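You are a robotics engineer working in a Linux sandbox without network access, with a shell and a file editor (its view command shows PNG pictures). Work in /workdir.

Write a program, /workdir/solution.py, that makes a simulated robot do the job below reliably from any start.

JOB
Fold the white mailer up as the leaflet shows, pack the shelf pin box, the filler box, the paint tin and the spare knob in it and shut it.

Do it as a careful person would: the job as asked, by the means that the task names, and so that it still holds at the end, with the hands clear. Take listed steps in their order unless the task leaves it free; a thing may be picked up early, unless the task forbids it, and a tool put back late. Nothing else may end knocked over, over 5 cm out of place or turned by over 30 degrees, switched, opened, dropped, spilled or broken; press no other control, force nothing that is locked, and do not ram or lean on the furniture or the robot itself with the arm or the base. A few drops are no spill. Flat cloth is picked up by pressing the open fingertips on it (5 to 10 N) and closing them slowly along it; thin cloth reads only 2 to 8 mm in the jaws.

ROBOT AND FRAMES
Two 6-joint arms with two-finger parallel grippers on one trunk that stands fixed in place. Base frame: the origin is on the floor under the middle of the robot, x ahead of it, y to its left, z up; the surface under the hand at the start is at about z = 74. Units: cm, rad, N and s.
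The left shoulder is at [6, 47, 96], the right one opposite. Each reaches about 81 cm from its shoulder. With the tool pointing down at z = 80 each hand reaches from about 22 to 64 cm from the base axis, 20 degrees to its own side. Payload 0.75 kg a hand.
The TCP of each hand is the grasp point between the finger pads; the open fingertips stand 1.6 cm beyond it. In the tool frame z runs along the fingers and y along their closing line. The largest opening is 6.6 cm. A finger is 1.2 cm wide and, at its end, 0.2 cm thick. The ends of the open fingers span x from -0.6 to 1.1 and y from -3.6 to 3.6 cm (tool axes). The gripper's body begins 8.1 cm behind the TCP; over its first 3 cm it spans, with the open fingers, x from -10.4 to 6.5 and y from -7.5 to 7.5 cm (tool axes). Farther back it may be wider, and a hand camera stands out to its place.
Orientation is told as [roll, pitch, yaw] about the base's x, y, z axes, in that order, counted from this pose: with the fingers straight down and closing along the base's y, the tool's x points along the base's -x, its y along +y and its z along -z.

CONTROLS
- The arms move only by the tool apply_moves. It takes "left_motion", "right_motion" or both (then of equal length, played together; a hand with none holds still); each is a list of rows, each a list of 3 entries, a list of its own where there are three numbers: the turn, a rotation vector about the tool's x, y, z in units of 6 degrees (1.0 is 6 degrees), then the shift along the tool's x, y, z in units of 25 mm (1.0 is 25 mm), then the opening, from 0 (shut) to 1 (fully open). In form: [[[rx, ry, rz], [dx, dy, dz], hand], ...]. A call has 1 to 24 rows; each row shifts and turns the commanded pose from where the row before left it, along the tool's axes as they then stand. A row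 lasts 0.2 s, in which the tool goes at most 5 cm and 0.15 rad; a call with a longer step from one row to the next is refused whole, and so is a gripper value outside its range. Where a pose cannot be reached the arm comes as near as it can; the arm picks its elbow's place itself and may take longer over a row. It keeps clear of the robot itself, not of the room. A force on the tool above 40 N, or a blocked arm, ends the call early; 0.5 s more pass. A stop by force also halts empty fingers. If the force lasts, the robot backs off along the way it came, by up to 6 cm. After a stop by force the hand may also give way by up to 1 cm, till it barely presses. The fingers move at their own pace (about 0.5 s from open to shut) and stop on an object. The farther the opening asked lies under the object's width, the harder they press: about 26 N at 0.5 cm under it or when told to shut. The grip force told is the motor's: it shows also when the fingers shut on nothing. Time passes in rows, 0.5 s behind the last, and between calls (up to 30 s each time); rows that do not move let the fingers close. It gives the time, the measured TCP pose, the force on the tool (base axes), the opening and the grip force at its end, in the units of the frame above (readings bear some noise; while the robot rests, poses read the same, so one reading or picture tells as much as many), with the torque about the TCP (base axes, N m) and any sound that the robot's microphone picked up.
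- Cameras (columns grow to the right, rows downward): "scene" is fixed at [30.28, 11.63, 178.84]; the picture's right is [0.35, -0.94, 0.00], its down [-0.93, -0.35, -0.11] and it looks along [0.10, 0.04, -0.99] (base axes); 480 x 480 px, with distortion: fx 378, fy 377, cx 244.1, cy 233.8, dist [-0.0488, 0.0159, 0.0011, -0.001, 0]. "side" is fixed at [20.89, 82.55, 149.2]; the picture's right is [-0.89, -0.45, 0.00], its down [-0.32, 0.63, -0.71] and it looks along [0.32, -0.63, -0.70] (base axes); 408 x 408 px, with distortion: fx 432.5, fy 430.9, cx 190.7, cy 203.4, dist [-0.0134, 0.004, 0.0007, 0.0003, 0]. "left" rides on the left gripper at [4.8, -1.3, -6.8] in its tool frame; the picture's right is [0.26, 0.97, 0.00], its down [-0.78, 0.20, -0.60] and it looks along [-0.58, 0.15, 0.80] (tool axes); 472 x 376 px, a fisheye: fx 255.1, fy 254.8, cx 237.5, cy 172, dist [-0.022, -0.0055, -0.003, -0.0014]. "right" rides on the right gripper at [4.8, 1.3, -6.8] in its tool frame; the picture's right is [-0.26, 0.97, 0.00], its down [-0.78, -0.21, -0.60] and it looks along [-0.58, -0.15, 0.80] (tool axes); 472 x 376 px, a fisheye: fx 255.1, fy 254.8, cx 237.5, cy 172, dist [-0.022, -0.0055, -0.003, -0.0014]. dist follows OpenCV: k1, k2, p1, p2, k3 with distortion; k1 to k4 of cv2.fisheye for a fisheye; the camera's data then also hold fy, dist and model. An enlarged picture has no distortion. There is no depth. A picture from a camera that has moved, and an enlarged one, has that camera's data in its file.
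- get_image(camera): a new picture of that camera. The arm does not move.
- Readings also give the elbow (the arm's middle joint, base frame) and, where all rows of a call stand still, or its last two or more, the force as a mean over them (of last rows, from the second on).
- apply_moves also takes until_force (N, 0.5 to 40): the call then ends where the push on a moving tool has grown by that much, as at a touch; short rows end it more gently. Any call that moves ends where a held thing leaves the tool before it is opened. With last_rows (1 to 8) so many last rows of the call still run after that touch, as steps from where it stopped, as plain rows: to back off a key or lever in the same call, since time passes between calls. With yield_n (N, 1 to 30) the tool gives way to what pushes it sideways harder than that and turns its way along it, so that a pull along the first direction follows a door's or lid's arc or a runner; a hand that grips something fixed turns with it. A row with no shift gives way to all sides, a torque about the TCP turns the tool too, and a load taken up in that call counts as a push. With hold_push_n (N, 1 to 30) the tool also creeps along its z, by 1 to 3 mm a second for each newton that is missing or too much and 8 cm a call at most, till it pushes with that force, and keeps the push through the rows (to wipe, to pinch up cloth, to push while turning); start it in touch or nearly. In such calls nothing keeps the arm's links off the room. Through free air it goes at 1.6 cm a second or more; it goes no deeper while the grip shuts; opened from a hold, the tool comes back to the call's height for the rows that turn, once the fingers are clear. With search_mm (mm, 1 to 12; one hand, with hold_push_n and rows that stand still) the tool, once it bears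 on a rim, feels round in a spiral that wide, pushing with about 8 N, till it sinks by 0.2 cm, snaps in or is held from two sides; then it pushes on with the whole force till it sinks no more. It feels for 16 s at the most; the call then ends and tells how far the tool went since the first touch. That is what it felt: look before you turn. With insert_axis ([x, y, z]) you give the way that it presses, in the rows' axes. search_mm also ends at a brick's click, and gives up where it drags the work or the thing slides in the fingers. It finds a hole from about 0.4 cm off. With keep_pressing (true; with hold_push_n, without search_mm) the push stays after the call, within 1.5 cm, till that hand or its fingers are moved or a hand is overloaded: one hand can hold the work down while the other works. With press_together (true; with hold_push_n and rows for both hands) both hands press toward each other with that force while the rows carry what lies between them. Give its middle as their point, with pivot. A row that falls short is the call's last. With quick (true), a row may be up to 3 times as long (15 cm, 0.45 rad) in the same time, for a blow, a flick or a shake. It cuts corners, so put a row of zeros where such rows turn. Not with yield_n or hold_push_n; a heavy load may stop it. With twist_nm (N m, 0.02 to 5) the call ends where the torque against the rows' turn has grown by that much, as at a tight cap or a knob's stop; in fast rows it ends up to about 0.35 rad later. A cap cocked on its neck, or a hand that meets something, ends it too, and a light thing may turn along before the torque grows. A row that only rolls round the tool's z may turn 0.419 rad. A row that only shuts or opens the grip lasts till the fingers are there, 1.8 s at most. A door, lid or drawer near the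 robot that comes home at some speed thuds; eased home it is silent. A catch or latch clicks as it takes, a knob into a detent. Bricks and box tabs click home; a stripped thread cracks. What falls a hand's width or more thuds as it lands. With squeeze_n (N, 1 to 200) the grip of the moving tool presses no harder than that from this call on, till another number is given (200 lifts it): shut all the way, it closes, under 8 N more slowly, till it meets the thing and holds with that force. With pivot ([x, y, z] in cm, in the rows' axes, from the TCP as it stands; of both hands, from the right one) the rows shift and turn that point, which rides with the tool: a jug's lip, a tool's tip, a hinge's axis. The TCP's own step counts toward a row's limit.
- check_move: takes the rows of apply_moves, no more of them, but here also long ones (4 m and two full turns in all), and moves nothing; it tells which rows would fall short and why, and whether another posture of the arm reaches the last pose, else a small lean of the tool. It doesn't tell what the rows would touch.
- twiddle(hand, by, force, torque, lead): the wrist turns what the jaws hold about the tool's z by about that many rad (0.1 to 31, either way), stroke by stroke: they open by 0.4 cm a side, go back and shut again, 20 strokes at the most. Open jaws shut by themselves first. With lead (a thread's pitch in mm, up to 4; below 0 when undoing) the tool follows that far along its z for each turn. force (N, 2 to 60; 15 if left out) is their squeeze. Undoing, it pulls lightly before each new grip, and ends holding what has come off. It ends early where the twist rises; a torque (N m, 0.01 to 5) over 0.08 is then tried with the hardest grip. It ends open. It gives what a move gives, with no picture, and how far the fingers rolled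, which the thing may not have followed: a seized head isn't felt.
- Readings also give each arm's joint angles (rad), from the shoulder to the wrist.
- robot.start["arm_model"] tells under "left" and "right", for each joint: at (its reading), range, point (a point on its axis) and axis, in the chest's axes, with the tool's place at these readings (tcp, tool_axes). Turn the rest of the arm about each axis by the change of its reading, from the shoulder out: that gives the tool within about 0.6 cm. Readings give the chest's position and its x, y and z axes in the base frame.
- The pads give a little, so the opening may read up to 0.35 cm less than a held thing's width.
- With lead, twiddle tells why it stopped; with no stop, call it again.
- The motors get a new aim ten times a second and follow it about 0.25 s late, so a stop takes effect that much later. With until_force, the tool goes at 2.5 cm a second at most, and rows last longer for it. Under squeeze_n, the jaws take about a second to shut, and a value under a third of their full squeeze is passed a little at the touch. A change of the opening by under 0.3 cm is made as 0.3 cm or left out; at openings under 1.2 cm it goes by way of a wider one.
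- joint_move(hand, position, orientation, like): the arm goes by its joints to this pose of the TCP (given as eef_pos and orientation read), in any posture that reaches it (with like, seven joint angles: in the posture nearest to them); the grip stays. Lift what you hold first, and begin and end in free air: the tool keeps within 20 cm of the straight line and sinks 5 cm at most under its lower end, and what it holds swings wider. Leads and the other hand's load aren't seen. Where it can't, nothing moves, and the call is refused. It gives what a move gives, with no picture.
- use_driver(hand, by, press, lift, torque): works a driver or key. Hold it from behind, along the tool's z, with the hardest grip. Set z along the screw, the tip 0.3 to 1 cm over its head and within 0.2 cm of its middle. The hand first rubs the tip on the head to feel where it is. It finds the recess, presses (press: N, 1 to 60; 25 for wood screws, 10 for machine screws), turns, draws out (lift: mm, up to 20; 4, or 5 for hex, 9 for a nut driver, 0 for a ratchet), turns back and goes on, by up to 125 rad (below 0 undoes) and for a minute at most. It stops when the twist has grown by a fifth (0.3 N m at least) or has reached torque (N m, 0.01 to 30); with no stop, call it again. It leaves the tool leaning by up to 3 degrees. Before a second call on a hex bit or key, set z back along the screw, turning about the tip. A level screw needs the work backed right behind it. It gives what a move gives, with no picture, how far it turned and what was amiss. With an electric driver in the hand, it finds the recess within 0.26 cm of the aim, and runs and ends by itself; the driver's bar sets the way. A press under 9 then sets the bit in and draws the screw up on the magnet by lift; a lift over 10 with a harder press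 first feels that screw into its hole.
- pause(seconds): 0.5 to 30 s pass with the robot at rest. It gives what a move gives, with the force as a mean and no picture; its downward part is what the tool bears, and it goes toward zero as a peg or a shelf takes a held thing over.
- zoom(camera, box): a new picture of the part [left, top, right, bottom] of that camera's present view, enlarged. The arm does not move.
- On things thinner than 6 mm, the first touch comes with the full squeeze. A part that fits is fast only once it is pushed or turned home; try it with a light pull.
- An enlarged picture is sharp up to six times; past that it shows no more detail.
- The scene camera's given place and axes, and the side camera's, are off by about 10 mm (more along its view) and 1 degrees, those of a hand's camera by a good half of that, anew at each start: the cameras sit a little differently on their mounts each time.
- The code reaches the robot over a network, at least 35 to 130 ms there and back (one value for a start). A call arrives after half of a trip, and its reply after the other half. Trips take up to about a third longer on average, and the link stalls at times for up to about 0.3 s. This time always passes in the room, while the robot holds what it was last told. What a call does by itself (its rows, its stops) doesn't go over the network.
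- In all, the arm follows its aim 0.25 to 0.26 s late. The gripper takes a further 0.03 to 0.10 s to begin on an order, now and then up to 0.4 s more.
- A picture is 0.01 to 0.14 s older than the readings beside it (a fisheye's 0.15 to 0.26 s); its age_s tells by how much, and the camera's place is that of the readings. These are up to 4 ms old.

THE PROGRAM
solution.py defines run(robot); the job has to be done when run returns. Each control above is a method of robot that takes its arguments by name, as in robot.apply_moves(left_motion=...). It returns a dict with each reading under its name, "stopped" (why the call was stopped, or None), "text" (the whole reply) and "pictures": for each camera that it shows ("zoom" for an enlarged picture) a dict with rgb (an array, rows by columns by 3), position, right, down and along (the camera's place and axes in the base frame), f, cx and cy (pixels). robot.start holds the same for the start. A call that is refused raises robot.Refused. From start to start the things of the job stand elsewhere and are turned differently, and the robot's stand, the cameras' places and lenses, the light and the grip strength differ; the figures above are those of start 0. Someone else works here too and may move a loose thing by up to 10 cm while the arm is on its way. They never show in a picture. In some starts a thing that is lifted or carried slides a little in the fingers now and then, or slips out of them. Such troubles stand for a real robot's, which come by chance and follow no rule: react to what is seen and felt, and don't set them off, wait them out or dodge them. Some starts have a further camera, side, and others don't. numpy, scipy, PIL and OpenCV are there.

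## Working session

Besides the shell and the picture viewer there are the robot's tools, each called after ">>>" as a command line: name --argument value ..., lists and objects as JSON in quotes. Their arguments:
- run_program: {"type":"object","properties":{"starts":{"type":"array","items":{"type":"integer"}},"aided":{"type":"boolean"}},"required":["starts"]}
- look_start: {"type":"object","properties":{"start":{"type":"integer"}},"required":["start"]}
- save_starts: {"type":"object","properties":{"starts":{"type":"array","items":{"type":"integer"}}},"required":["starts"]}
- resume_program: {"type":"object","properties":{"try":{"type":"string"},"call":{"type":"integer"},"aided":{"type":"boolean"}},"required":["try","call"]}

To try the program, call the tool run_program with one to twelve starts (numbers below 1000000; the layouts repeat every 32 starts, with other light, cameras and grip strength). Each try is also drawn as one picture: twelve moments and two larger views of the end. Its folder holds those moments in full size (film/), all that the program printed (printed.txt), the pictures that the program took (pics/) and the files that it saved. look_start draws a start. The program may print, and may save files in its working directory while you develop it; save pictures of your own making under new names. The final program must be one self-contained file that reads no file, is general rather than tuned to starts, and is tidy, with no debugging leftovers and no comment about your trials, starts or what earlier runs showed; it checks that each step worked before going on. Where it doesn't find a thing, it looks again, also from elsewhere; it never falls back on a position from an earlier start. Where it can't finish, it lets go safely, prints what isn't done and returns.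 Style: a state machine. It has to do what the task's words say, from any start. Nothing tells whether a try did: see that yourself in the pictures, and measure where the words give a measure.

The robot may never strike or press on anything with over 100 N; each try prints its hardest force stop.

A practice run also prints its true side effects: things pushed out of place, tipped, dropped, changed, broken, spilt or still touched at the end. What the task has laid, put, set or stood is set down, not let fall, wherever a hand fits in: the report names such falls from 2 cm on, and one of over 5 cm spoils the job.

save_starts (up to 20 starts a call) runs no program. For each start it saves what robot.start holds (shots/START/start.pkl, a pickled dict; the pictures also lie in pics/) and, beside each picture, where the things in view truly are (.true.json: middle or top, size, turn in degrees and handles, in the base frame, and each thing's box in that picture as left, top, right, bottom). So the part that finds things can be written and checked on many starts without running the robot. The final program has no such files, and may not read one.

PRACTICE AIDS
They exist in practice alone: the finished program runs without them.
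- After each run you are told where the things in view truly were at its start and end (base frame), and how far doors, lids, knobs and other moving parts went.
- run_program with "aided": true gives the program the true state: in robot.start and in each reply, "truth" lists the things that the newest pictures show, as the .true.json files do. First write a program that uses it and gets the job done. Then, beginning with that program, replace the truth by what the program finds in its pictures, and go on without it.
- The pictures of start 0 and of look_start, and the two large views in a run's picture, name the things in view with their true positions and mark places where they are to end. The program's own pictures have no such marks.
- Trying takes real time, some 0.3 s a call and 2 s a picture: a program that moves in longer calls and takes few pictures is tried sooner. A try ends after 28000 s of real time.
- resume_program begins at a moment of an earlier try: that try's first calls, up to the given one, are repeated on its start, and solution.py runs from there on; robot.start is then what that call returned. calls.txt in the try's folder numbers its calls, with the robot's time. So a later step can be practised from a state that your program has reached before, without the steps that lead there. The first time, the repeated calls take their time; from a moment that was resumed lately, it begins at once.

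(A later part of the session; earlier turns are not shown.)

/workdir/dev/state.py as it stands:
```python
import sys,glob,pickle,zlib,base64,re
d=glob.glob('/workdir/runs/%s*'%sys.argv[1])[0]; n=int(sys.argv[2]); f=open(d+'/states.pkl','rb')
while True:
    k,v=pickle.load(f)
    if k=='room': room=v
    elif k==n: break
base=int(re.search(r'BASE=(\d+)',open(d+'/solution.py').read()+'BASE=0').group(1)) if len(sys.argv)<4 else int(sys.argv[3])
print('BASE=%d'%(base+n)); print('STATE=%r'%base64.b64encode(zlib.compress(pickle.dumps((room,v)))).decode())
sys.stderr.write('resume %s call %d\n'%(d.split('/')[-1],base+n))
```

```bash
cd /workdir && cat src/80_job.py
```

```text
# ---------------------------------------------------------------- the job

class GiveUp(Exception):
    """A part of the job has been tried often enough."""


class Job(Closer):
    """The state machine. A state makes one stroke at a time, and names the next state once its part is seen to be done."""

    PARTS = {'prepare': 'getting ready', 'find': 'finding the mailer', 'stand_walls': 'standing the front and back walls up',
             'turn_ears': 'turning the ears in', 'close_sides': 'closing the sides', 'pack_things': 'packing the things',
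             'fold_wings': "folding the lid's wings", 'fold_tuck': 'folding the tuck flap', 'shut_lid': 'shutting the lid'}

    def __init__(self, robot):
        super().__init__(robot)
        self.state, self.upset = 'prepare', None
        self.tries = collections.Counter()
        self.folded = set()

    def attempt(self, what, most):
        self.tries[what] += 1
        if self.tries[what] > most:
            raise GiveUp('too many tries (%s)' % what)

    def unfolded(self, names, least, most_tries):
        """The first of these creases that has not yet been seen at the least angle; late tries are judged more mildly."""
        for name in names:
            late = self.tries[name] >= most_tries - 1
            if self.box.angles[name] > least - 6 * late and (late or self.box.doubt[name] < 7.5):
                self.folded.add(name)
            if name not in self.folded:
                self.attempt(name, most_tries)
                return name
        return None

    def sprung(self, names, least):
        """Those of the creases that are now under the least angle, and so have to be folded again."""
        sprung = {name for name in names if self.box.angles[name] < least}
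        self.folded -= sprung
        return sprung

    def sides(self):
        """The mailer's sides, that toward the left arm first."""
        return 'RL' if np.sin(self.box.spot[2]) > 0 else 'LR'

    # the states

    def prepare(self):
        for arm in self.arms.values():
            arm.calibrate()
        return 'find'

    def find(self):
        self.survey(np.array([46, 28]), 32 + 10 * self.setbacks, np.arange(-180, 180, 5) * DEG)
        return 'stand_walls'

    def stand_walls(self):
        angles, wall = self.box.angles, self.unfolded(['front', 'back'], 73, 13)
        if wall is None:
            return 'turn_ears'
        ears = [wall + ' ear ' + n for n in SIGN]
        ear = max(ears, key=angles.get)
        strokes = self.wall_strokes(angles, wall, ear[-1])
        if angles[wall] > 30:
            self.bend(self.choose(strokes))
        elif angles[ear] > RAISED and (self.handles(angles) or any(self.possible(self.fitting(strokes), self.box.frame, .08))):
            self.bend(self.choose(strokes, lambda: [self.wall_strokes({**angles, wall: 38, ear: 31}, wall, ear[-1])]))
        else:
            self.pry(self.best_pry(ears))
        return 'stand_walls'

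    def turn_ears(self):
        angles = self.box.angles
        ear = self.unfolded([wall + ' ear ' + n for n in self.sides() for wall in ('back', 'front')], 73, 5)
        if ear is None:
            return 'close_sides'
        n = ear[-1]

        def later():
            groups = [self.ear_strokes({**angles, ear: 88}, 'front', n)] if ear.startswith('back') else []
            if 'front ear ' + OPPOSITE[n] in self.folded:
                groups += [self.tilt_strokes({**angles, **dict.fromkeys(EARS, 88)}, side) for side in SIGN]
            return groups
        self.sweep(self.choose(self.ear_strokes(angles, PANELS[ear].parent, n), later))
        return 'turn_ears'

    def close_sides(self):
        angles = self.box.angles
        n = next((n for n in self.sides() if 'outer ' + n not in self.box.locked), None)
        if n is None:
            return 'pack_things'
        outer, top, inner = (angles[name] for name in side_names(n))
        if outer > 80 and top + inner > 150:
            self.box.lock(closed_side(n))
            return 'close_sides'
        if self.sprung(EARS, 62):
            return 'turn_ears'
        self.sprung(['outer ' + n], 15)
        flat = self.unfolded(['outer ' + n, 'outer ' + OPPOSITE[n]], 15, 5)
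        if flat:
            self.bend(self.choose(self.tilt_strokes(angles, flat[-1]), lambda: [self.tilt_strokes(angles, OPPOSITE[flat[-1]])]), 0)
        else:
            self.attempt('side ' + n, 5)
            self.roll(self.choose((self.reroll_strokes if top > 25 else self.roll_strokes)(angles, n)))
        return 'close_sides'

    def pack_things(self):
        item = next((item for item in self.items if not item.packed), None)
        if item is None:
            return 'fold_wings'
        self.attempt(item.name, 16)
        self.pack(item)
        return 'pack_things'

    def fold_wings(self):
        angles, wing = self.box.angles, self.unfolded(['wing ' + n for n in self.sides()], 88, 5)
        if wing is None:
            return 'fold_tuck'
        if angles[wing] < 15:
            self.bend(self.choose(self.crease_strokes(angles, wing[-1]), lambda: [self.wing_strokes({**angles, wing: 33}, wing[-1])]), 0)
            return 'fold_wings'
        ready = {**angles, wing: 95}
        last = 'wing ' + OPPOSITE[wing[-1]] in self.folded
        self.sweep(self.choose(self.wing_strokes(angles, wing[-1], 161 if angles[wing] < 70 else 170),
                               lambda: [self.tuck_strokes(ready), self.shut_strokes({**ready, 'tuck': 60})] if last else []))
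        return 'fold_wings'

    def fold_tuck(self):
        angles = self.box.angles
        if not self.unfolded(['tuck'], 42, 5):
            return 'shut_lid'
        shuts = self.shut_strokes({**angles, 'tuck': 60})
        self.choose(shuts, lambda: [self.tuck_strokes(angles)])    # a folded tuck leaves little room to drag the mailer by
        self.bend(self.choose(self.tuck_strokes(angles), lambda: [shuts], modest=True), 5)
        return 'fold_tuck'

    def shut_lid(self):
        if self.box.angles['lid'] < 30 and self.sprung(['wing L', 'wing R'], 76):
            return 'fold_wings'
        self.attempt('lid', 6)
        return None if self.shut(self.choose(self.shut_strokes(self.box.angles), modest=True)) else 'shut_lid'

    # trouble

    def let_all_go(self):
        if self.carried:
            self.put_back()
        for arm in self.arms.values():
            if arm.reading[2, 3] < TABLE + 16 or arm.gripping:
                self.back_off(arm)

    def recover(self):
        """Frees the hands and finds the mailer and its folds anew, if need be with the scene camera."""
        box, was = self.box, self.box.spot.copy()
        self.let_all_go()
        if self.room is None or self.setbacks > 2:
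            for arm in self.arms.values():
                self.park(arm)
        if self.room is not None:
            self.make_room(self.left)
            try:
                self.check(self.left, 18, 3, 10)
            except Trouble:
                self.park(self.left)
                self.survey(box.spot, 22, box.spot[2] + np.arange(-60, 61, 5) * DEG * min(self.setbacks, 3))
        self.sure = isinstance(self.upset, Unseen) and np.linalg.norm((box.spot - was) * [1, 1, 15]) < 1.2
        self.upset = None

    def step(self):
        try:
            if self.upset:
                self.recover()
            self.state = getattr(self, self.state)()
            self.setbacks, self.sure = 0, False
        except GiveUp:
            raise
        except Exception as trouble:
            print('Trouble while %s: %s' % (self.PARTS[self.state], trouble))
            self.upset, self.setbacks = trouble, self.setbacks + 1
            self.attempt(self.PARTS[self.state], 9)

    def run(self):
        try:
            while self.state:
                self.step()
            print('The mailer is folded, packed and shut.')
        except GiveUp as why:
            parts = list(self.PARTS)
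            print('Giving up after %s. Not done: %s.' % (why, '; '.join(self.PARTS[part] for part in parts[parts.index(self.state):])))
        for last_step in [self.let_all_go] * bool(self.state) + [lambda: self.make_room(self.right), lambda: self.make_room(self.left)]:
            try:
                last_step()
            except Exception as trouble:
                print('While drawing the hands back:', trouble)


def run(robot):
    Job(robot).run()
```

View /workdir/runs/078_start80/film.png

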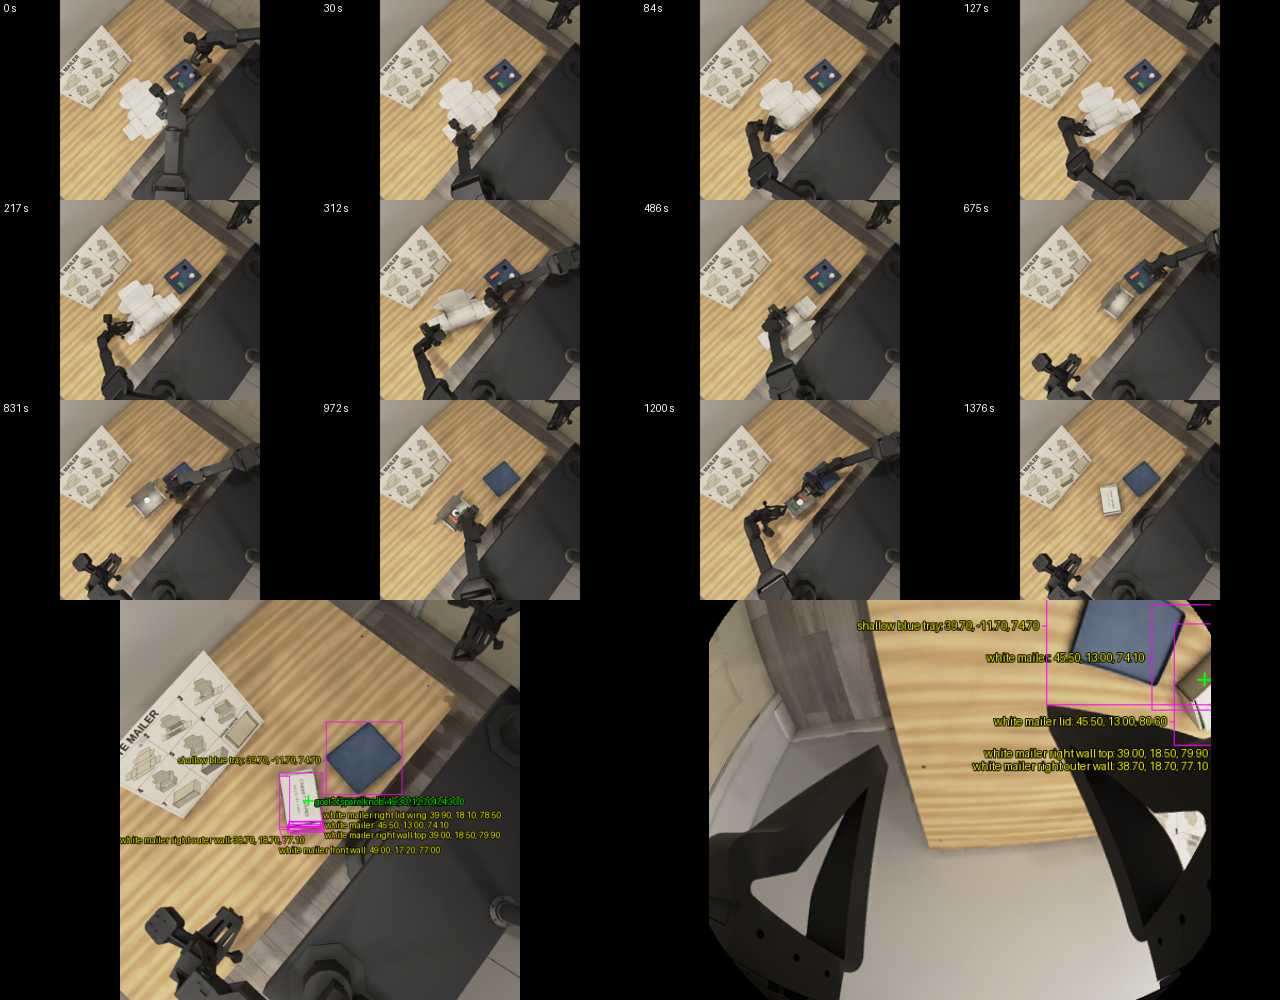

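```bash
cd /workdir && cat dev/pp.py; ls runs/078_start80/pics | grep png | tr '\n' ' '; echo; sed -n 330,560p runs/078_start80/calls.txt | cut -c1-150; ls -la tmp/fz.log tmp/cov.txt; ps aux | grep -c fuzz
```

```text
# usage: pp.py RUN_S name name ... [size]
import sys,glob,cv2,numpy as np
a=sys.argv[2:]; size=int(a.pop()[1:]) if a[-1][0]=='s' else 300; ims=[]
for n in a:
    f=glob.glob('/workdir/runs/%s/pics/%03d_*.png'%(sys.argv[1].replace('_','_start'),int(n)))[0]; im=cv2.imread(f); im=cv2.resize(im,(size,size*376//472),interpolation=cv2.INTER_AREA); cv2.putText(im,f.split('/')[-1][:-4],(3,14),0,.5,(0,0,255),1); ims.append(im)
w=min(len(ims),1200//size); ims+=[ims[0]*0]*(-len(ims)%w)
cv2.imwrite('/workdir/tmp/pk.png',np.vstack([np.hstack(ims[i:i+w]) for i in range(0,len(ims),w)]))
000_left.png 000_right.png 000_scene.png 000_side.png 004_left.png 009_right.png 010_scene.png 015_left.png 019_left.png 025_left.png 033_left.png 036_left.png 042_left.png 050_left.png 055_left.png 070_left.png 075_left.png 083_left.png 088_left.png 102_left.png 106_left.png 111_left.png 118_left.png 122_left.png 127_left.png 134_left.png 139_left.png 151_left.png 154_left.png 168_left.png 175_left.png 183_left.png 189_right.png 196_left.png 205_left.png 208_left.png 215_left.png 222_left.png 231_left.png 237_right.png 241_left.png 248_left.png 252_left.png 259_left.png 265_left.png 276_left.png 279_left.png 290_left.png 293_left.png 296_right.png 303_left.png 307_left.png 310_left.png 336_left.png 340_left.png 348_left.png 351_left.png 354_right.png 365_left.png 384_left.png 388_right.png 391_right.png 407_left.png 434_left.png 438_right.png 443_left.png 454_left.png 464_right.png 467_right.png 483_left.png 492_left.png 504_left.png 511_left.png 516_right.png 519_right.png 535_left.png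 543_left.png 551_left.png 554_left.png 562_left.png 571_left.png 577_left.png 582_left.png 589_left.png 596_right.png 607_left.png 617_left.png 621_left.png 628_left.png 635_left.png 643_left.png 648_right.png 656_left.png 667_left.png 671_left.png 677_left.png 685_left.png 692_left.png 697_left.png 708_left.png 713_left.png 726_left.png 729_left.png 736_left.png 739_left.png 746_left.png 749_left.png 756_left.png 759_left.png 766_left.png 769_left.png 776_left.png 
330 643.5 s apply_moves
331 644.7 s apply_moves
332 646.0 s apply_moves
333 647.2 s apply_moves
334 648.2 s apply_moves
335 653.2 s apply_moves
336 655.3 s apply_moves
337 656.4 s pause
338 656.5 s get_image
339 660.0 s apply_moves
340 661.9 s apply_moves
341 663.0 s pause
342 663.1 s get_image
343 666.9 s apply_moves
344 668.0 s pause
345 668.1 s get_image
346 669.6 s apply_moves
347 670.8 s apply_moves
348 674.6 s apply_moves
349 676.0 s apply_moves
350 681.4 s apply_moves
351 683.9 s apply_moves
352 684.8 s apply_moves
353 687.0 s apply_moves
354 688.4 s apply_moves
355 689.9 s apply_moves
356 695.7 s apply_moves
357 699.2 s apply_moves
358 700.8 s apply_moves
359 701.8 s pause
360 701.9 s get_image
361 703.8 s apply_moves
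362 704.8 s apply_moves
363 706.0 s apply_moves
364 707.0 s apply_moves
365 710.6 s apply_moves
366 712.1 s apply_moves
367 713.5 s apply_moves
368 718.9 s apply_moves
369 722.0 s apply_moves
370 722.8 s joint_move
371 724.4 s pause
372 725.2 s joint_move
373 731.0 s apply_moves
374 734.4 s apply_moves
375 735.9 s apply_moves
376 736.7 s apply_moves
377 738.9 s apply_moves
378 741.5 s apply_moves
379 743.1 s apply_moves
380 744.3 s apply_moves
381 745.1 s joint_move
382 746.4 s apply_moves
383 749.5 s apply_moves
384 750.6 s pause
385 750.7 s get_image
386 754.2 s apply_moves
387 757.2 s apply_moves
388 758.2 s pause
389 758.3 s get_image
390 762.4 s apply_moves
391 766.3 s apply_moves
392 767.4 s apply_moves
393 768.5 s pause
394 768.6 s get_image
395 770.7 s apply_moves
396 771.9 s apply_moves
397 772.8 s apply_moves
398 776.4 s apply_moves
399 777.9 s apply_moves
400 783.5 s apply_moves
401 787.0 s apply_moves
402 788.0 s apply_moves
403 789.1 s pause
404 789.1 s get_image
405 790.6 s apply_moves
406 792.8 s apply_moves
407 794.1 s apply_moves
408 795.7 s apply_moves
409 797.5 s apply_moves
410 802.9 s apply_moves
411 804.0 s apply_moves
412 807.4 s apply_moves
413 808.5 s pause
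414 808.5 s get_image
415 809.6 s apply_moves
416 810.6 s pause
417 810.7 s get_image
418 812.4 s apply_moves
419 813.5 s apply_moves
420 817.1 s apply_moves
421 818.5 s apply_moves
422 823.9 s apply_moves
423 825.1 s apply_moves
424 825.8 s apply_moves
425 828.0 s apply_moves
426 829.2 s apply_moves
427 830.8 s apply_moves
428 835.0 s apply_moves
429 838.3 s apply_moves
430 839.4 s apply_moves
431 840.4 s pause
432 840.5 s get_image
433 842.3 s apply_moves
434 843.5 s apply_moves
435 848.2 s apply_moves
436 849.6 s apply_moves
437 851.0 s apply_moves
438 856.4 s apply_moves
439 858.7 s apply_moves
440 859.8 s pause
441 859.9 s get_image
442 861.4 s apply_moves
443 863.5 s apply_moves
444 864.5 s apply_moves
445 865.9 s apply_moves
446 867.4 s apply_moves
447 869.8 s apply_moves
448 875.3 s apply_moves
449 877.8 s apply_moves
450 878.8 s apply_moves
451 879.9 s pause
452 880.0 s get_image
453 882.1 s apply_moves
454 884.8 s apply_moves
455 886.5 s apply_moves
456 888.4 s apply_moves
457 889.5 s apply_moves
458 890.6 s pause
459 890.7 s get_image
460 892.6 s apply_moves
461 895.6 s apply_moves
462 899.3 s apply_moves
463 900.4 s pause
464 900.4 s get_image
465 901.4 s apply_moves
466 902.5 s pause
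467 902.6 s get_image
468 904.1 s apply_moves
469 905.5 s apply_moves
470 909.1 s apply_moves
471 910.5 s apply_moves
472 916.0 s apply_moves
473 916.8 s apply_moves
474 917.6 s apply_moves
475 919.8 s apply_moves
476 921.1 s apply_moves
477 922.7 s apply_moves
478 926.0 s apply_moves
479 929.5 s apply_moves
480 930.7 s apply_moves
481 931.8 s pause
482 931.9 s get_image
483 933.5 s apply_moves
484 934.7 s apply_moves
485 938.2 s apply_moves
486 939.6 s apply_moves
487 941.1 s apply_moves
488 944.5 s apply_moves
489 945.6 s pause
490 945.7 s get_image
491 947.3 s apply_moves
492 949.5 s apply_moves
493 950.7 s apply_moves
494 952.2 s apply_moves
495 953.8 s apply_moves
496 959.2 s apply_moves
497 960.3 s pause
498 960.3 s get_image
499 961.3 s apply_moves
500 962.4 s pause
501 962.4 s get_image
502 964.5 s apply_moves
503 965.7 s apply_moves
504 969.0 s apply_moves
505 970.4 s apply_moves
506 972.4 s apply_moves
507 973.5 s pause
508 973.5 s get_image
509 975.0 s apply_moves
510 977.2 s apply_moves
511 978.5 s apply_moves
512 980.2 s apply_moves
513 986.7 s apply_moves
514 989.5 s apply_moves
515 990.7 s apply_moves
516 991.7 s pause
517 991.8 s get_image
518 993.5 s apply_moves
519 994.3 s joint_move
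520 995.7 s apply_moves
521 998.1 s apply_moves
522 999.2 s pause
523 999.2 s get_image
524 1006.9 s apply_moves
525 1008.1 s apply_moves
526 1009.5 s apply_moves
527 1010.5 s pause
528 1010.6 s get_image
529 1012.4 s apply_moves
530 1015.0 s apply_moves
531 1017.9 s apply_moves
532 1020.1 s apply_moves
533 1021.3 s apply_moves
534 1022.4 s pause
535 1022.5 s get_image
536 1025.1 s apply_moves
537 1028.8 s apply_moves
538 1030.0 s apply_moves
539 1034.0 s apply_moves
540 1035.1 s pause
541 1035.1 s get_image
542 1036.7 s apply_moves
543 1038.3 s apply_moves
544 1039.0 s apply_moves
545 1040.4 s apply_moves
546 1041.6 s apply_moves
547 1042.5 s apply_moves
548 1043.5 s apply_moves
549 1044.5 s apply_moves
550 1045.5 s apply_moves
551 1046.5 s pause
552 1046.6 s get_image
553 1048.5 s apply_moves
554 1051.3 s apply_moves
555 1054.2 s apply_moves
556 1060.8 s pause
557 1062.6 s apply_moves
558 1064.8 s apply_moves
559 1066.0 s apply_moves
560 1068.6 s apply_moves
-rw-r--r-- 1 agent agent 928998 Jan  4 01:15 tmp/cov.txt
-rw-r--r-- 1 agent agent      0 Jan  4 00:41 tmp/fz.log
4
```

```bash
cd /workdir && python dev/pp.py 078_80 434 443 454 483 492 504 511 535 543 551 554 562 571 577 582 589 s300
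```

```text
(no output)
```

View /workdir/tmp/pk.png

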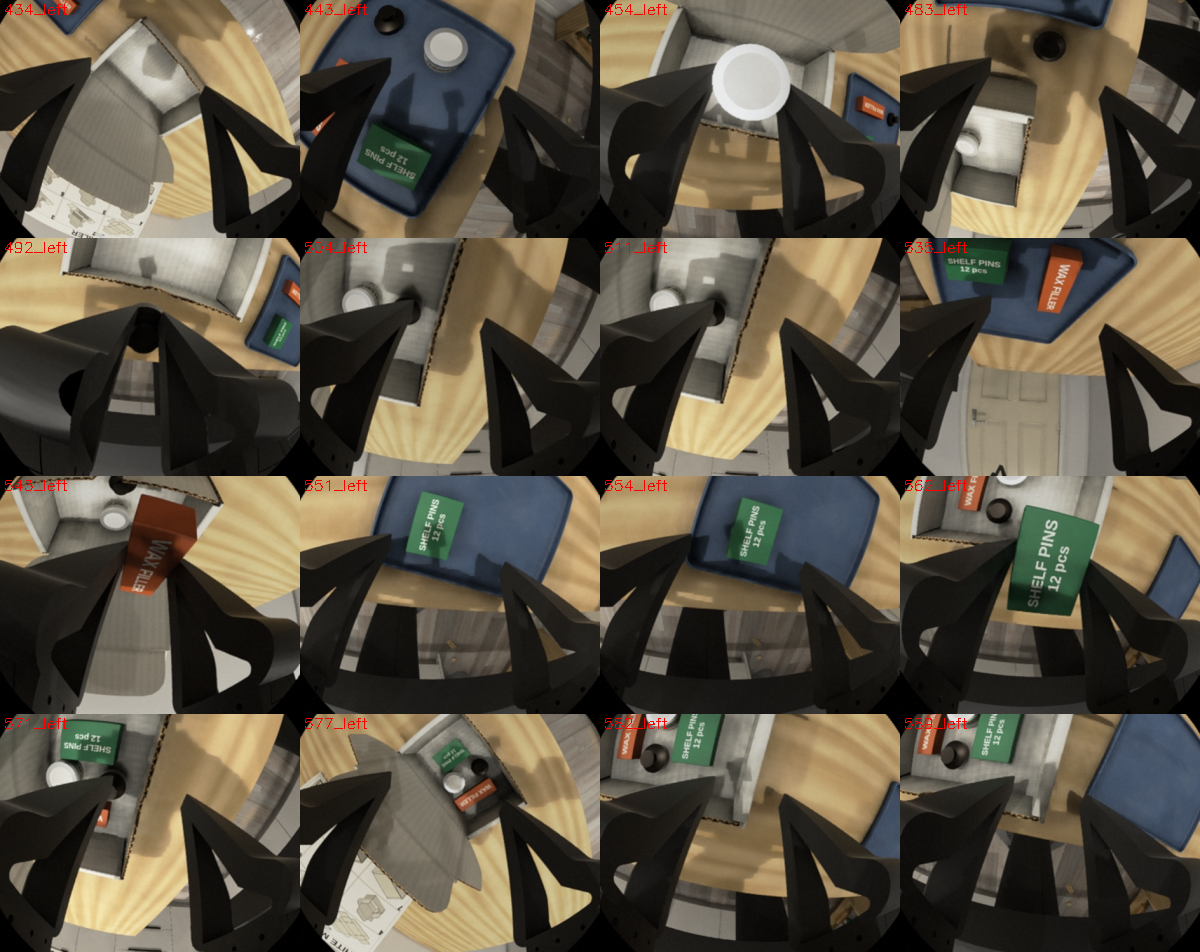

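```bash
cd /workdir && python dev/pp.py 078_80 596 607 617 621 628 635 643 648 656 667 671 677 685 692 697 708 s300
```

```text
(no output)
```

View /workdir/tmp/pk.png

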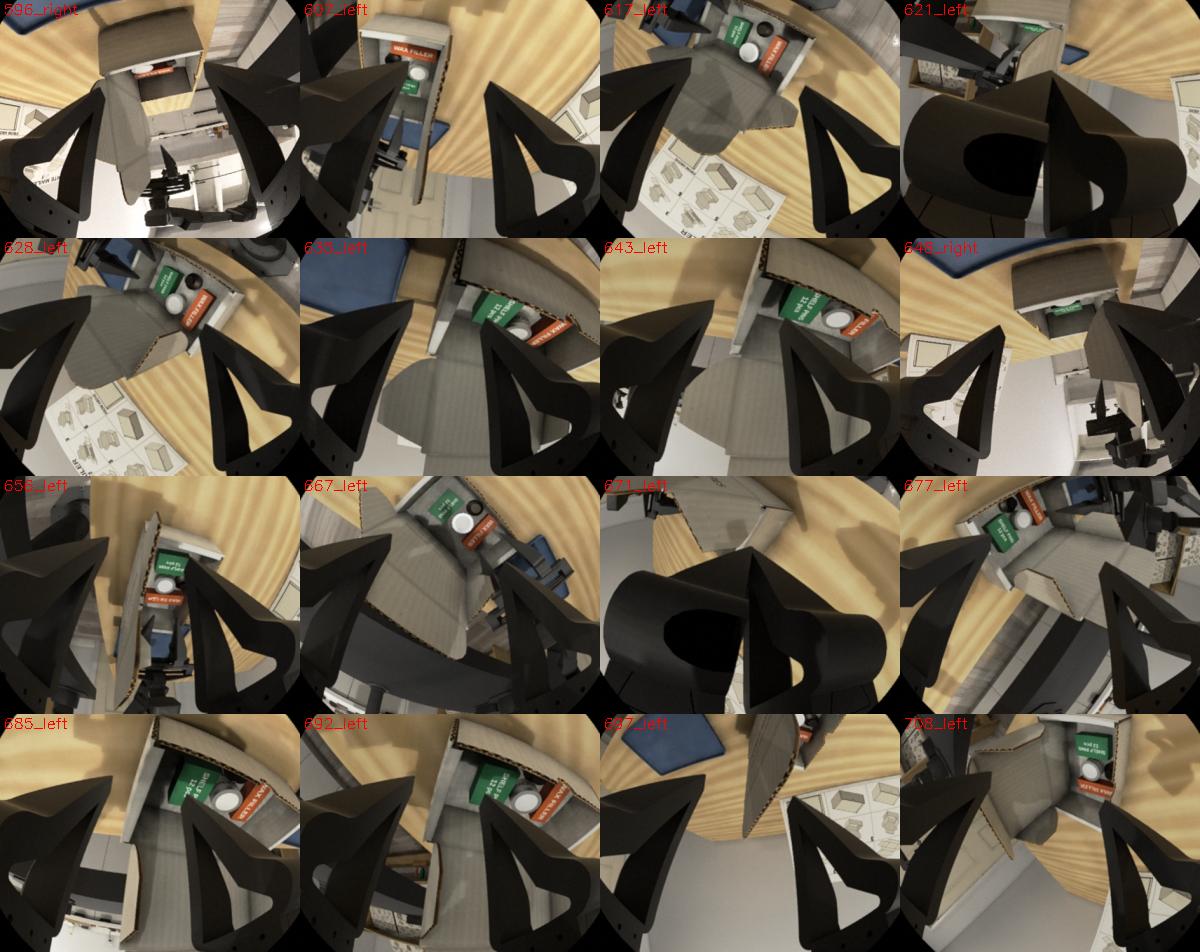

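```bash
cd /workdir && cat src/78_lid.py
```

```text
# ---------------------------------------------------------------- the lid

TUCKED = 68    # a lid that stays down so far has its tuck behind the front wall


class Closer(Packer):

    def tuck_strokes(self, angles):
        lid, tuck = angles['lid'], angles['tuck']
        grips = [on_panel('tuck', (slant / 16, 24.2), slanted(1, 1, slant)) for slant in (0, -15, 15, -30, 30)]
        return self.bend_strokes(angles, 'tuck', grips, ['lid', 'tuck'], [(lid, tuck), (-9, 109)], [(lid, 66)], (lid, 62), 5)

    def crease_strokes(self, angles, n):
        """Breaks a wing's stiff crease in a pinch, which also keeps the mailer from turning under the holding hand."""
        wing, sx = 'wing ' + n, SIGN[n]
        grips = [on_panel(wing, (sx * (11 - slant / 60), 17.2 + slant / 110), slanted(sx, 1, slant)) for slant in (0, 15, 30, 45)]
        return self.bend_strokes(angles, wing, grips, [wing], [(angles[wing],), (62,)], [(34,)], (33,), 4.5, holds=self.holds(angles, n))

    def wing_strokes(self, angles, n, top=161):
        """Pushes a wing round by its foot, where the lid gives least, until it lies almost on the lid."""
        wing, sx = 'wing ' + n, SIGN[n]
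        path = through([wing, 'lid'], [(angles[wing], angles['lid']), (angles[wing] + 20, angles['lid'] + 5), (top, angles['lid'] - 5)], 9)
        shapes, turned = [{**angles, **step} for step in path], np.array([step[wing] for step in path])
        ways = [(first, last, roll) for first, last in (((45, 30), (50, -35)), ((60, 20), (55, -25))) for roll in (-90, -45, 0, 45, 90)]
        return [push_stroke(wing, (sx * 11.5, 16), shapes, turning(first, last, roll, sx, turned / top),
                            max((turned < 80).sum() - 1, 0), rest={wing: sprung_back(top - 5), 'lid': angles['lid']},
                            holds=self.holds(angles, n))
                for first, last, roll in ways]

    def fork(self, shape):
        """The lean, the gap and the place of the front finger of a hand that has the lid and its tuck between its fingertips."""
        moves = placed(shape)
        front, back = apply(moves[INDEX['tuck']], [(0, 25, 0)])[0], apply(moves[INDEX['lid']], [(0, 17.9, 0)])[0]
        slope = np.arctan2(front[2] - back[2], back[1] - front[1])
        lean = min(slope, 25 * DEG)
        return lean, min(OPEN, np.linalg.norm(back - front) + slope - lean), front

    def shut_strokes(self, angles):
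        """Curls the tuck in and brings it down behind the front wall; then the back finger alone presses the lid home."""
        lid = angles['lid']
        path = through(['lid', 'tuck'], [(lid, angles['tuck']), (np.clip(lid, 12, 48), 100), (np.clip(lid, 22, 48), 124), (75, 124)], 4)
        shapes = [{**angles, **step} for step in path]
        steps = [self.fork(shape) for shape in shapes]
        press = [(75, steps[-1][0] / DEG, steps[-1][1]), (75, -12, 4.4), (75, -2, OPEN), (90, 0, OPEN)]
        if lid > TUCKED:
            shapes, steps, press = [], [], [(65, 0, OPEN), (90, 0, OPEN)]
        pauses = [3, len(steps) // 2, len(steps) - 4, len(steps) + 1] if steps else []
        for step in through(['lid', 'lean', 'gap'], press, 4)[1:]:
            shapes.append({**angles, 'lid': step['lid'], 'tuck': 90 + (90 - step['lid']) * .65})
            back = apply(placed(shapes[-1])[INDEX['lid']], [(0, 17.9, 0)])[0]
            steps.append((step['lean'] * DEG, step['gap'], back - spin(0, -step['lean'] * DEG)[:, 1] * step['gap']))
        strokes = []
        for aside, flip in itertools.product(np.array([0, -20, 20]) * DEG, (np.eye(4), FLIP)):
            poses = [pose(spin(0, -lean), front) @ pose(spin(1, aside) @ DOWN, (0, gap / 2, .5 * abs(aside))) @ flip for lean, gap, front in steps]
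            strokes.append(Stroke([poses[0] @ shift(z=-4), *poses], [OPEN] + [step[1] for step in steps], [angles] + shapes,
                                  ('lid', 'tuck', 'front'), pauses=pauses))
        return strokes

    def shut(self, stroke):
        """Tells whether the finger went all the way down with the lid, and the lid is seen to stay there."""
        arm = self.left
        self.reach(arm, stroke)
        self.undertake({'lid': 90, 'tuck': 88}, {'lid': 78, 'tuck': 99}, {'lid': 48, 'tuck': 58})
        for part in np.split(np.arange(len(stroke.poses)), stroke.pauses):
            arm.settle()
            self.trace(arm, stroke.poses[part], stroke.gaps[part], speed=.7, squeeze_n=8)
            self.note('shut %.0f/%.0f' % (stroke.shapes[part[-1]]['lid'], stroke.shapes[part[-1]]['tuck']))
        arm.follow([arm.aim] * 4, push=np.linspace(.25, 1, 4) * np.clip(26 - arm.force[2], 4, 18))
        self.note('pressed')
        home = self.box.hand(arm)[2, 3] < stroke.poses[-1, 2, 3] + .95
        arm.push = 0.
        arm.line(shift(z=8) @ arm.aimed_pose())
        self.check(arm, 6, hidden=['tuck'])
        return home and self.box.angles['lid'] > 85 and self.box.doubt['lid'] < 5
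```

```bash
cd /workdir && python dev/pp.py 078_80 617 708 713 726 729 736 746 766 776 s400; ls runs/078_start80/film
```

```text
00_0s.png
01_30s.png
02_84s.png
03_127s.png
04_217s.png
05_312s.png
06_486s.png
07_675s.png
08_831s.png
09_972s.png
10_1200s.png
11_1376s.png
```

View /workdir/tmp/pk.png

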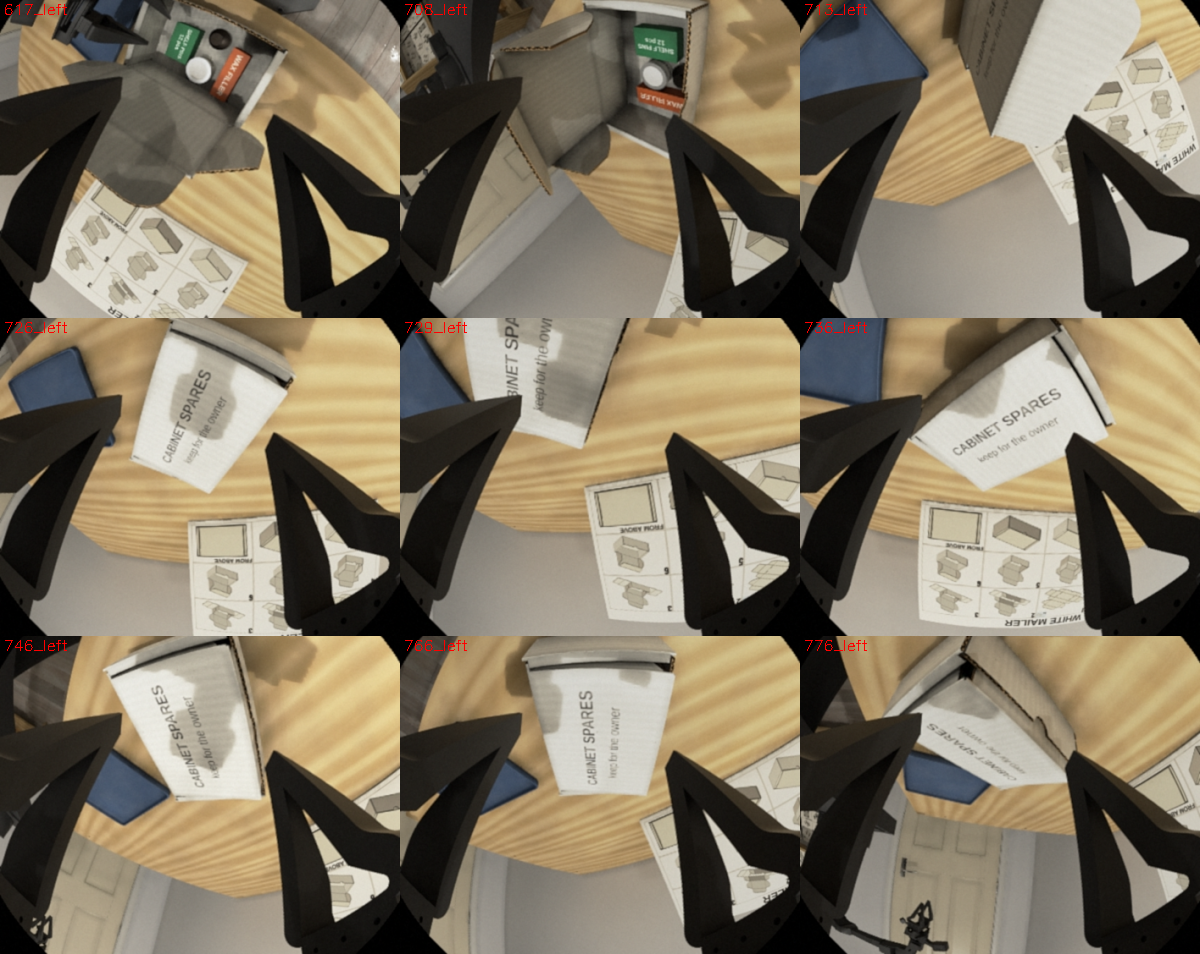

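```bash
cd /workdir && cat dev/r.sh; ls src dev; cat src/9*hook*.py 2>/dev/null | head -120; sed -n 640,720p runs/078_start80/calls.txt | tr '\n' ';'
```

```text
# usage: r.sh EXP RUN n [lines] ; needs "BASE=" in that run's solution.py if it was itself resumed
cd /workdir; cat src/[1-8]*.py > tmp/core.py; python dev/state.py $2 $3 > tmp/st.py; cat tmp/core.py dev/hook.py tmp/st.py dev/$1.py > solution.py; python dev/fake.py 29 2>&1 | tail -8; tail -${4:-12} tmp/log.txt | cut -c1-200
dev:
all.sh
b.sh
dbg.py
e1.py
e2.py
e3.py
e4.py
e5.py
e6.py
e7.py
e8.py
ed.py
expo.py
fake.py
fcal.py
final.py
fz.sh
hook.py
i1.py
i2.py
i3.py
i4.py
i5.py
i6.py
i7.py
i8.py
i9.py
it.py
it2.py
j1.py
j2.py
j3.py
j4.py
j5.py
j6.py
lg.sh
lib0.py
lib1.py
mont.py
o66.py
off.py
p1.py
p2.py
p3.py
p4.py
p5.py
p6.py
pk.py
pp.py
probe.py
prof.sh
r.sh
s1.py
s2.py
s3.py
s4.py
s5.py
s6.py
state.py
sum.py
sv.py
t1.py
t10.py
t11.py
t12.py
t13.py
t14.py
t15.py
t16.py
t17.py
t18.py
t19.py
t2.py
t20.py
t3.py
t4.py
t5.py
t6.py
t7.py
t8.py
t9.py
top.py
v1.py
v2.py
v3.py
v4.py
vis0.py
vl.py
x1.py

src:
10_kin.py
20_model.py
30_vision.py
40_arm.py
45_room.py
50_plan.py
60_hands.py
70_fold.py
75_pack.py
78_lid.py
80_job.py
640 1236.8 s apply_moves;641 1239.6 s apply_moves;642 1245.0 s apply_moves;643 1246.3 s apply_moves;644 1252.9 s pause;645 1255.3 s apply_moves;646 1256.5 s apply_moves;647 1257.6 s apply_moves;648 1259.7 s apply_moves;649 1260.8 s pause;650 1260.8 s get_image;651 1263.8 s apply_moves;652 1265.9 s apply_moves;653 1267.0 s pause;654 1267.1 s get_image;655 1268.3 s apply_moves;656 1270.5 s apply_moves;657 1271.4 s apply_moves;658 1274.7 s apply_moves;659 1277.7 s apply_moves;660 1278.7 s apply_moves;661 1280.2 s apply_moves;662 1283.6 s apply_moves;663 1285.0 s apply_moves;664 1286.8 s apply_moves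;665 1288.2 s apply_moves;666 1289.3 s pause;667 1289.3 s get_image;668 1292.4 s apply_moves;669 1293.5 s pause;670 1293.6 s get_image;671 1295.6 s apply_moves;672 1298.8 s apply_moves;673 1300.2 s apply_moves;674 1302.1 s apply_moves;675 1304.1 s apply_moves;676 1305.2 s pause;677 1305.2 s get_image;678 1308.5 s apply_moves;679 1309.5 s pause;680 1309.6 s get_image;681 1311.9 s apply_moves;682 1315.1 s apply_moves;683 1316.4 s apply_moves;684 1318.2 s apply_moves;685 1320.0 s apply_moves;686 1321.1 s pause;687 1321.2 s get_image;688 1324.8 s apply_moves;689 1325.8 s pause;690 1325.9 s get_image;691 1330.2 s apply_moves;692 1331.6 s apply_moves;693 1333.3 s apply_moves;694 1335.0 s apply_moves;695 1336.1 s pause;696 1336.1 s get_image;697 1339.2 s apply_moves;698 1340.3 s pause;699 1340.3 s get_image;700 1342.5 s apply_moves;701 1345.7 s apply_moves;702 1347.1 s apply_moves;703 1348.9 s apply_moves;704 1350.3 s apply_moves;705 1351.4 s pause;706 1351.5 s get_image;707 1354.3 s apply_moves;708 1355.4 s pause;709 1355.5 s get_image;710 1357.7 s apply_moves;711 1360.9 s apply_moves;712 1362.2 s apply_moves;713 1364.0 s apply_moves;714 1366.6 s apply_moves;715 1367.6 s pause;716 1367.7 s get_image;717 1370.9 s apply_moves;718 1371.7 s joint_move;719 1373.1 s apply_moves;720 1376.2 s apply_moves;
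```

```bash
cd /workdir && cat src/20_model.py
```

```text
# ---------------------------------------------------------------- the mailer

HALF = .15


class Panel:
    """A piece of the blank, as it lies when flat: its crease, its cut edges and its outline."""

    def __init__(self, parent, crease, out, cuts, outline=None):
        self.parent = parent
        self.crease = np.array([*crease, HALF])
        self.out = np.array([*out, 0.])
        self.axis = np.cross(self.out, EZ)
        self.cuts = [np.array(c, float) for c in cuts]
        corners = np.vstack(self.cuts) if outline is None else np.array(outline)
        self.outline = cv2.convexHull(corners.astype(np.float32))[:, 0].astype(float)


def make_panels():
    def mirror(line, sx, sy):
        return [(sx * x, sy * y) for x, y in (line if sx * sy > 0 else line[::-1])]

    def oblong(x0, x1, y0, y1):
        return [(x0, y0), (x1, y0), (x1, y1), (x0, y1)]

    slot = [(7.97, 1.72), (7.97, 3.98), (8.43, 3.98), (8.43, 1.72), (7.97, 1.72)]
    notch = [(-1.08 * np.cos(t), -11.2 + 1.08 * np.sin(t)) for t in np.linspace(0, np.pi, 7)]
    tuck = [(7.31, 21.85), (7.27, 25.03), (6.96, 25.97), (6.12, 26.76), (5.04, 27.05)]
    ear = [(8.6, 5.77), (13.16, 5.77), (13.53, 6.14), (13.54, 9.44), (11.05, 10.86), (8.6, 11.04)]
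    wing = [(7.82, 11.57), (8.7, 11.77), (9.75, 12.38), (10.75, 13.31), (11.77, 14.61), (12.66, 16),
            (12.68, 19.42), (7.82, 21.13)]
    inner = [(20.99, 1.98), (21.28, 2.07), (21.28, 3.6), (20.99, 3.69), (20.99, 4.83), (15.31, 5.12)]
    panels = {
        'floor': Panel(None, (0, 0), (1, 0), [mirror(slot, a, b) for a in (1, -1) for b in (1, -1)],
                       oblong(-8.83, 8.83, -5.4, 5.4)),
        'front': Panel('floor', (0, -5.4), (0, -1), [[(-8.5, -11.2), *notch, (8.5, -11.2)]],
                       oblong(-8.5, 8.5, -11.2, -5.4)),
        'back': Panel('floor', (0, 5.4), (0, 1), [], oblong(-8.5, 8.5, 5.4, 11.2)),
        'lid': Panel('back', (0, 11.2), (0, 1), [], oblong(-7.75, 7.75, 11.2, 21.7)),
        'tuck': Panel('lid', (0, 21.7), (0, 1), [tuck + mirror(tuck, -1, 1)])}
    for s, n in ((1, 'R'), (-1, 'L')):
        panels['front ear ' + n] = Panel('front', (s * 8.49, -8), (s, 0), [mirror(ear, s, -1)])
        panels['back ear ' + n] = Panel('back', (s * 8.49, 8), (s, 0), [mirror(ear, s, 1)])
        panels['wing ' + n] = Panel('lid', (s * 7.75, 16), (s, 0), [mirror(wing, s, 1)])
        panels['outer ' + n] = Panel('floor', (s * 8.83, 0), (s, 0),
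                                     [mirror([(14.64, 5.55), (8.83, 5.55)], s, b) for b in (1, -1)])
        panels['top ' + n] = Panel('outer ' + n, (s * 14.64, 0), (s, 0), [], oblong(s * 14.64, s * 15.31, -5.15, 5.15))
        panels['inner ' + n] = Panel('top ' + n, (s * 15.31, 0), (s, 0), [mirror(mirror(inner, 1, -1) + inner, s, 1)])
    return panels


PANELS = make_panels()
NAMES = list(PANELS)
INDEX = {name: i for i, name in enumerate(NAMES)}
SIGN = {'R': 1, 'L': -1}
EARS = [name for name in NAMES if ' ear ' in name]
RAISED = 19.5    # a finger fits under a panel that stands this steep
OPPOSITE = {'R': 'L', 'L': 'R'}


def side_names(n):
    return ['outer ' + n, 'top ' + n, 'inner ' + n]


def closed_side(n):
    return {**dict.fromkeys(['front', 'back', 'front ear ' + n, 'back ear ' + n, 'outer ' + n], 89.5), 'top ' + n: 84, 'inner ' + n: 96}


def carried_by(name):
    """Which panels turn along when this one's crease is folded."""
    def hangs(n):
        return n == name or n is not None and hangs(PANELS[n].parent)
    return np.array([hangs(n) for n in NAMES])


CARRIED = np.array([carried_by(name) for name in NAMES])


@functools.lru_cache(20000)
def folded(name, angle):
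    return about(PANELS[name].crease, PANELS[name].axis * angle * DEG)


def placed(angles):
    """Each panel's move from the flat blank into the mailer's frame; angles in degrees by name."""
    moves = [np.eye(4)]
    for name in NAMES[1:]:
        moves.append(moves[INDEX[PANELS[name].parent]] @ folded(name, float(angles.get(name, 0))))
    return np.array(moves)


def moved(moves, points, owner):
    return np.einsum('nij,nj->ni', moves[owner, :3, :3], points) + moves[owner, :3, 3]


def within(outline, xy, margin=0.):
    edge = unit(np.roll(outline, -1, 0) - outline)
    return (edge[:, 0] * (xy[:, None, 1] - outline[:, 1]) - edge[:, 1] * (xy[:, None, 0] - outline[:, 0]) >= margin).all(1)


def along_lines(lines, step):
    """Points on lines of the flat blank, with the outward normals there."""
    points, normals = [], []
    for line in lines:
        for a, b in zip(line[:-1], line[1:]):
            length = np.linalg.norm(b - a)
            if length > .4:
                n = max(1, int(length / step))
                points += [[*(a + (k + .5) / n * (b - a)), HALF] for k in range(n)]
                normals += [[(b - a)[1] / length, (a - b)[0] / length, 0]] * n
    return np.reshape(points, (-1, 3)), np.reshape(normals, (-1, 3))


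def card_points(step):
    """Points all over the card, and the panel of each."""
    grid = np.stack(np.meshgrid(np.arange(-21, 21.1, step), np.arange(-11, 27, step)), -1).reshape(-1, 2)
    parts = [np.vstack([np.insert(grid[within(p.outline, grid, .3)], 2, HALF, 1), np.insert(p.outline, 2, HALF, 1),
                        along_lines([np.vstack([p.outline, p.outline[:1]])], step * .7)[0]]) for p in PANELS.values()]
    return np.vstack(parts), np.repeat(np.arange(len(parts)), [len(p) for p in parts])


CARD, CARD_OWNER = card_points(1.5)


def card(angles):
    return moved(placed(angles), CARD, CARD_OWNER)


def faces(angles):
    return [apply(move, np.insert(panel.outline, 2, HALF, 1)) for move, panel in zip(placed(angles), PANELS.values())]


def on_panel(name, tip, toward_wrist):
    """The hand's pose, on the flat blank, for a pinch of that panel by its faces."""
    return aimed([*tip, HALF], -np.array([*toward_wrist, 0.]), EZ)


def sprung_back(angle):
    """Where a crease comes to rest after it was held at this angle."""
    return max(0., min(angle - 16, .59 * angle))
```

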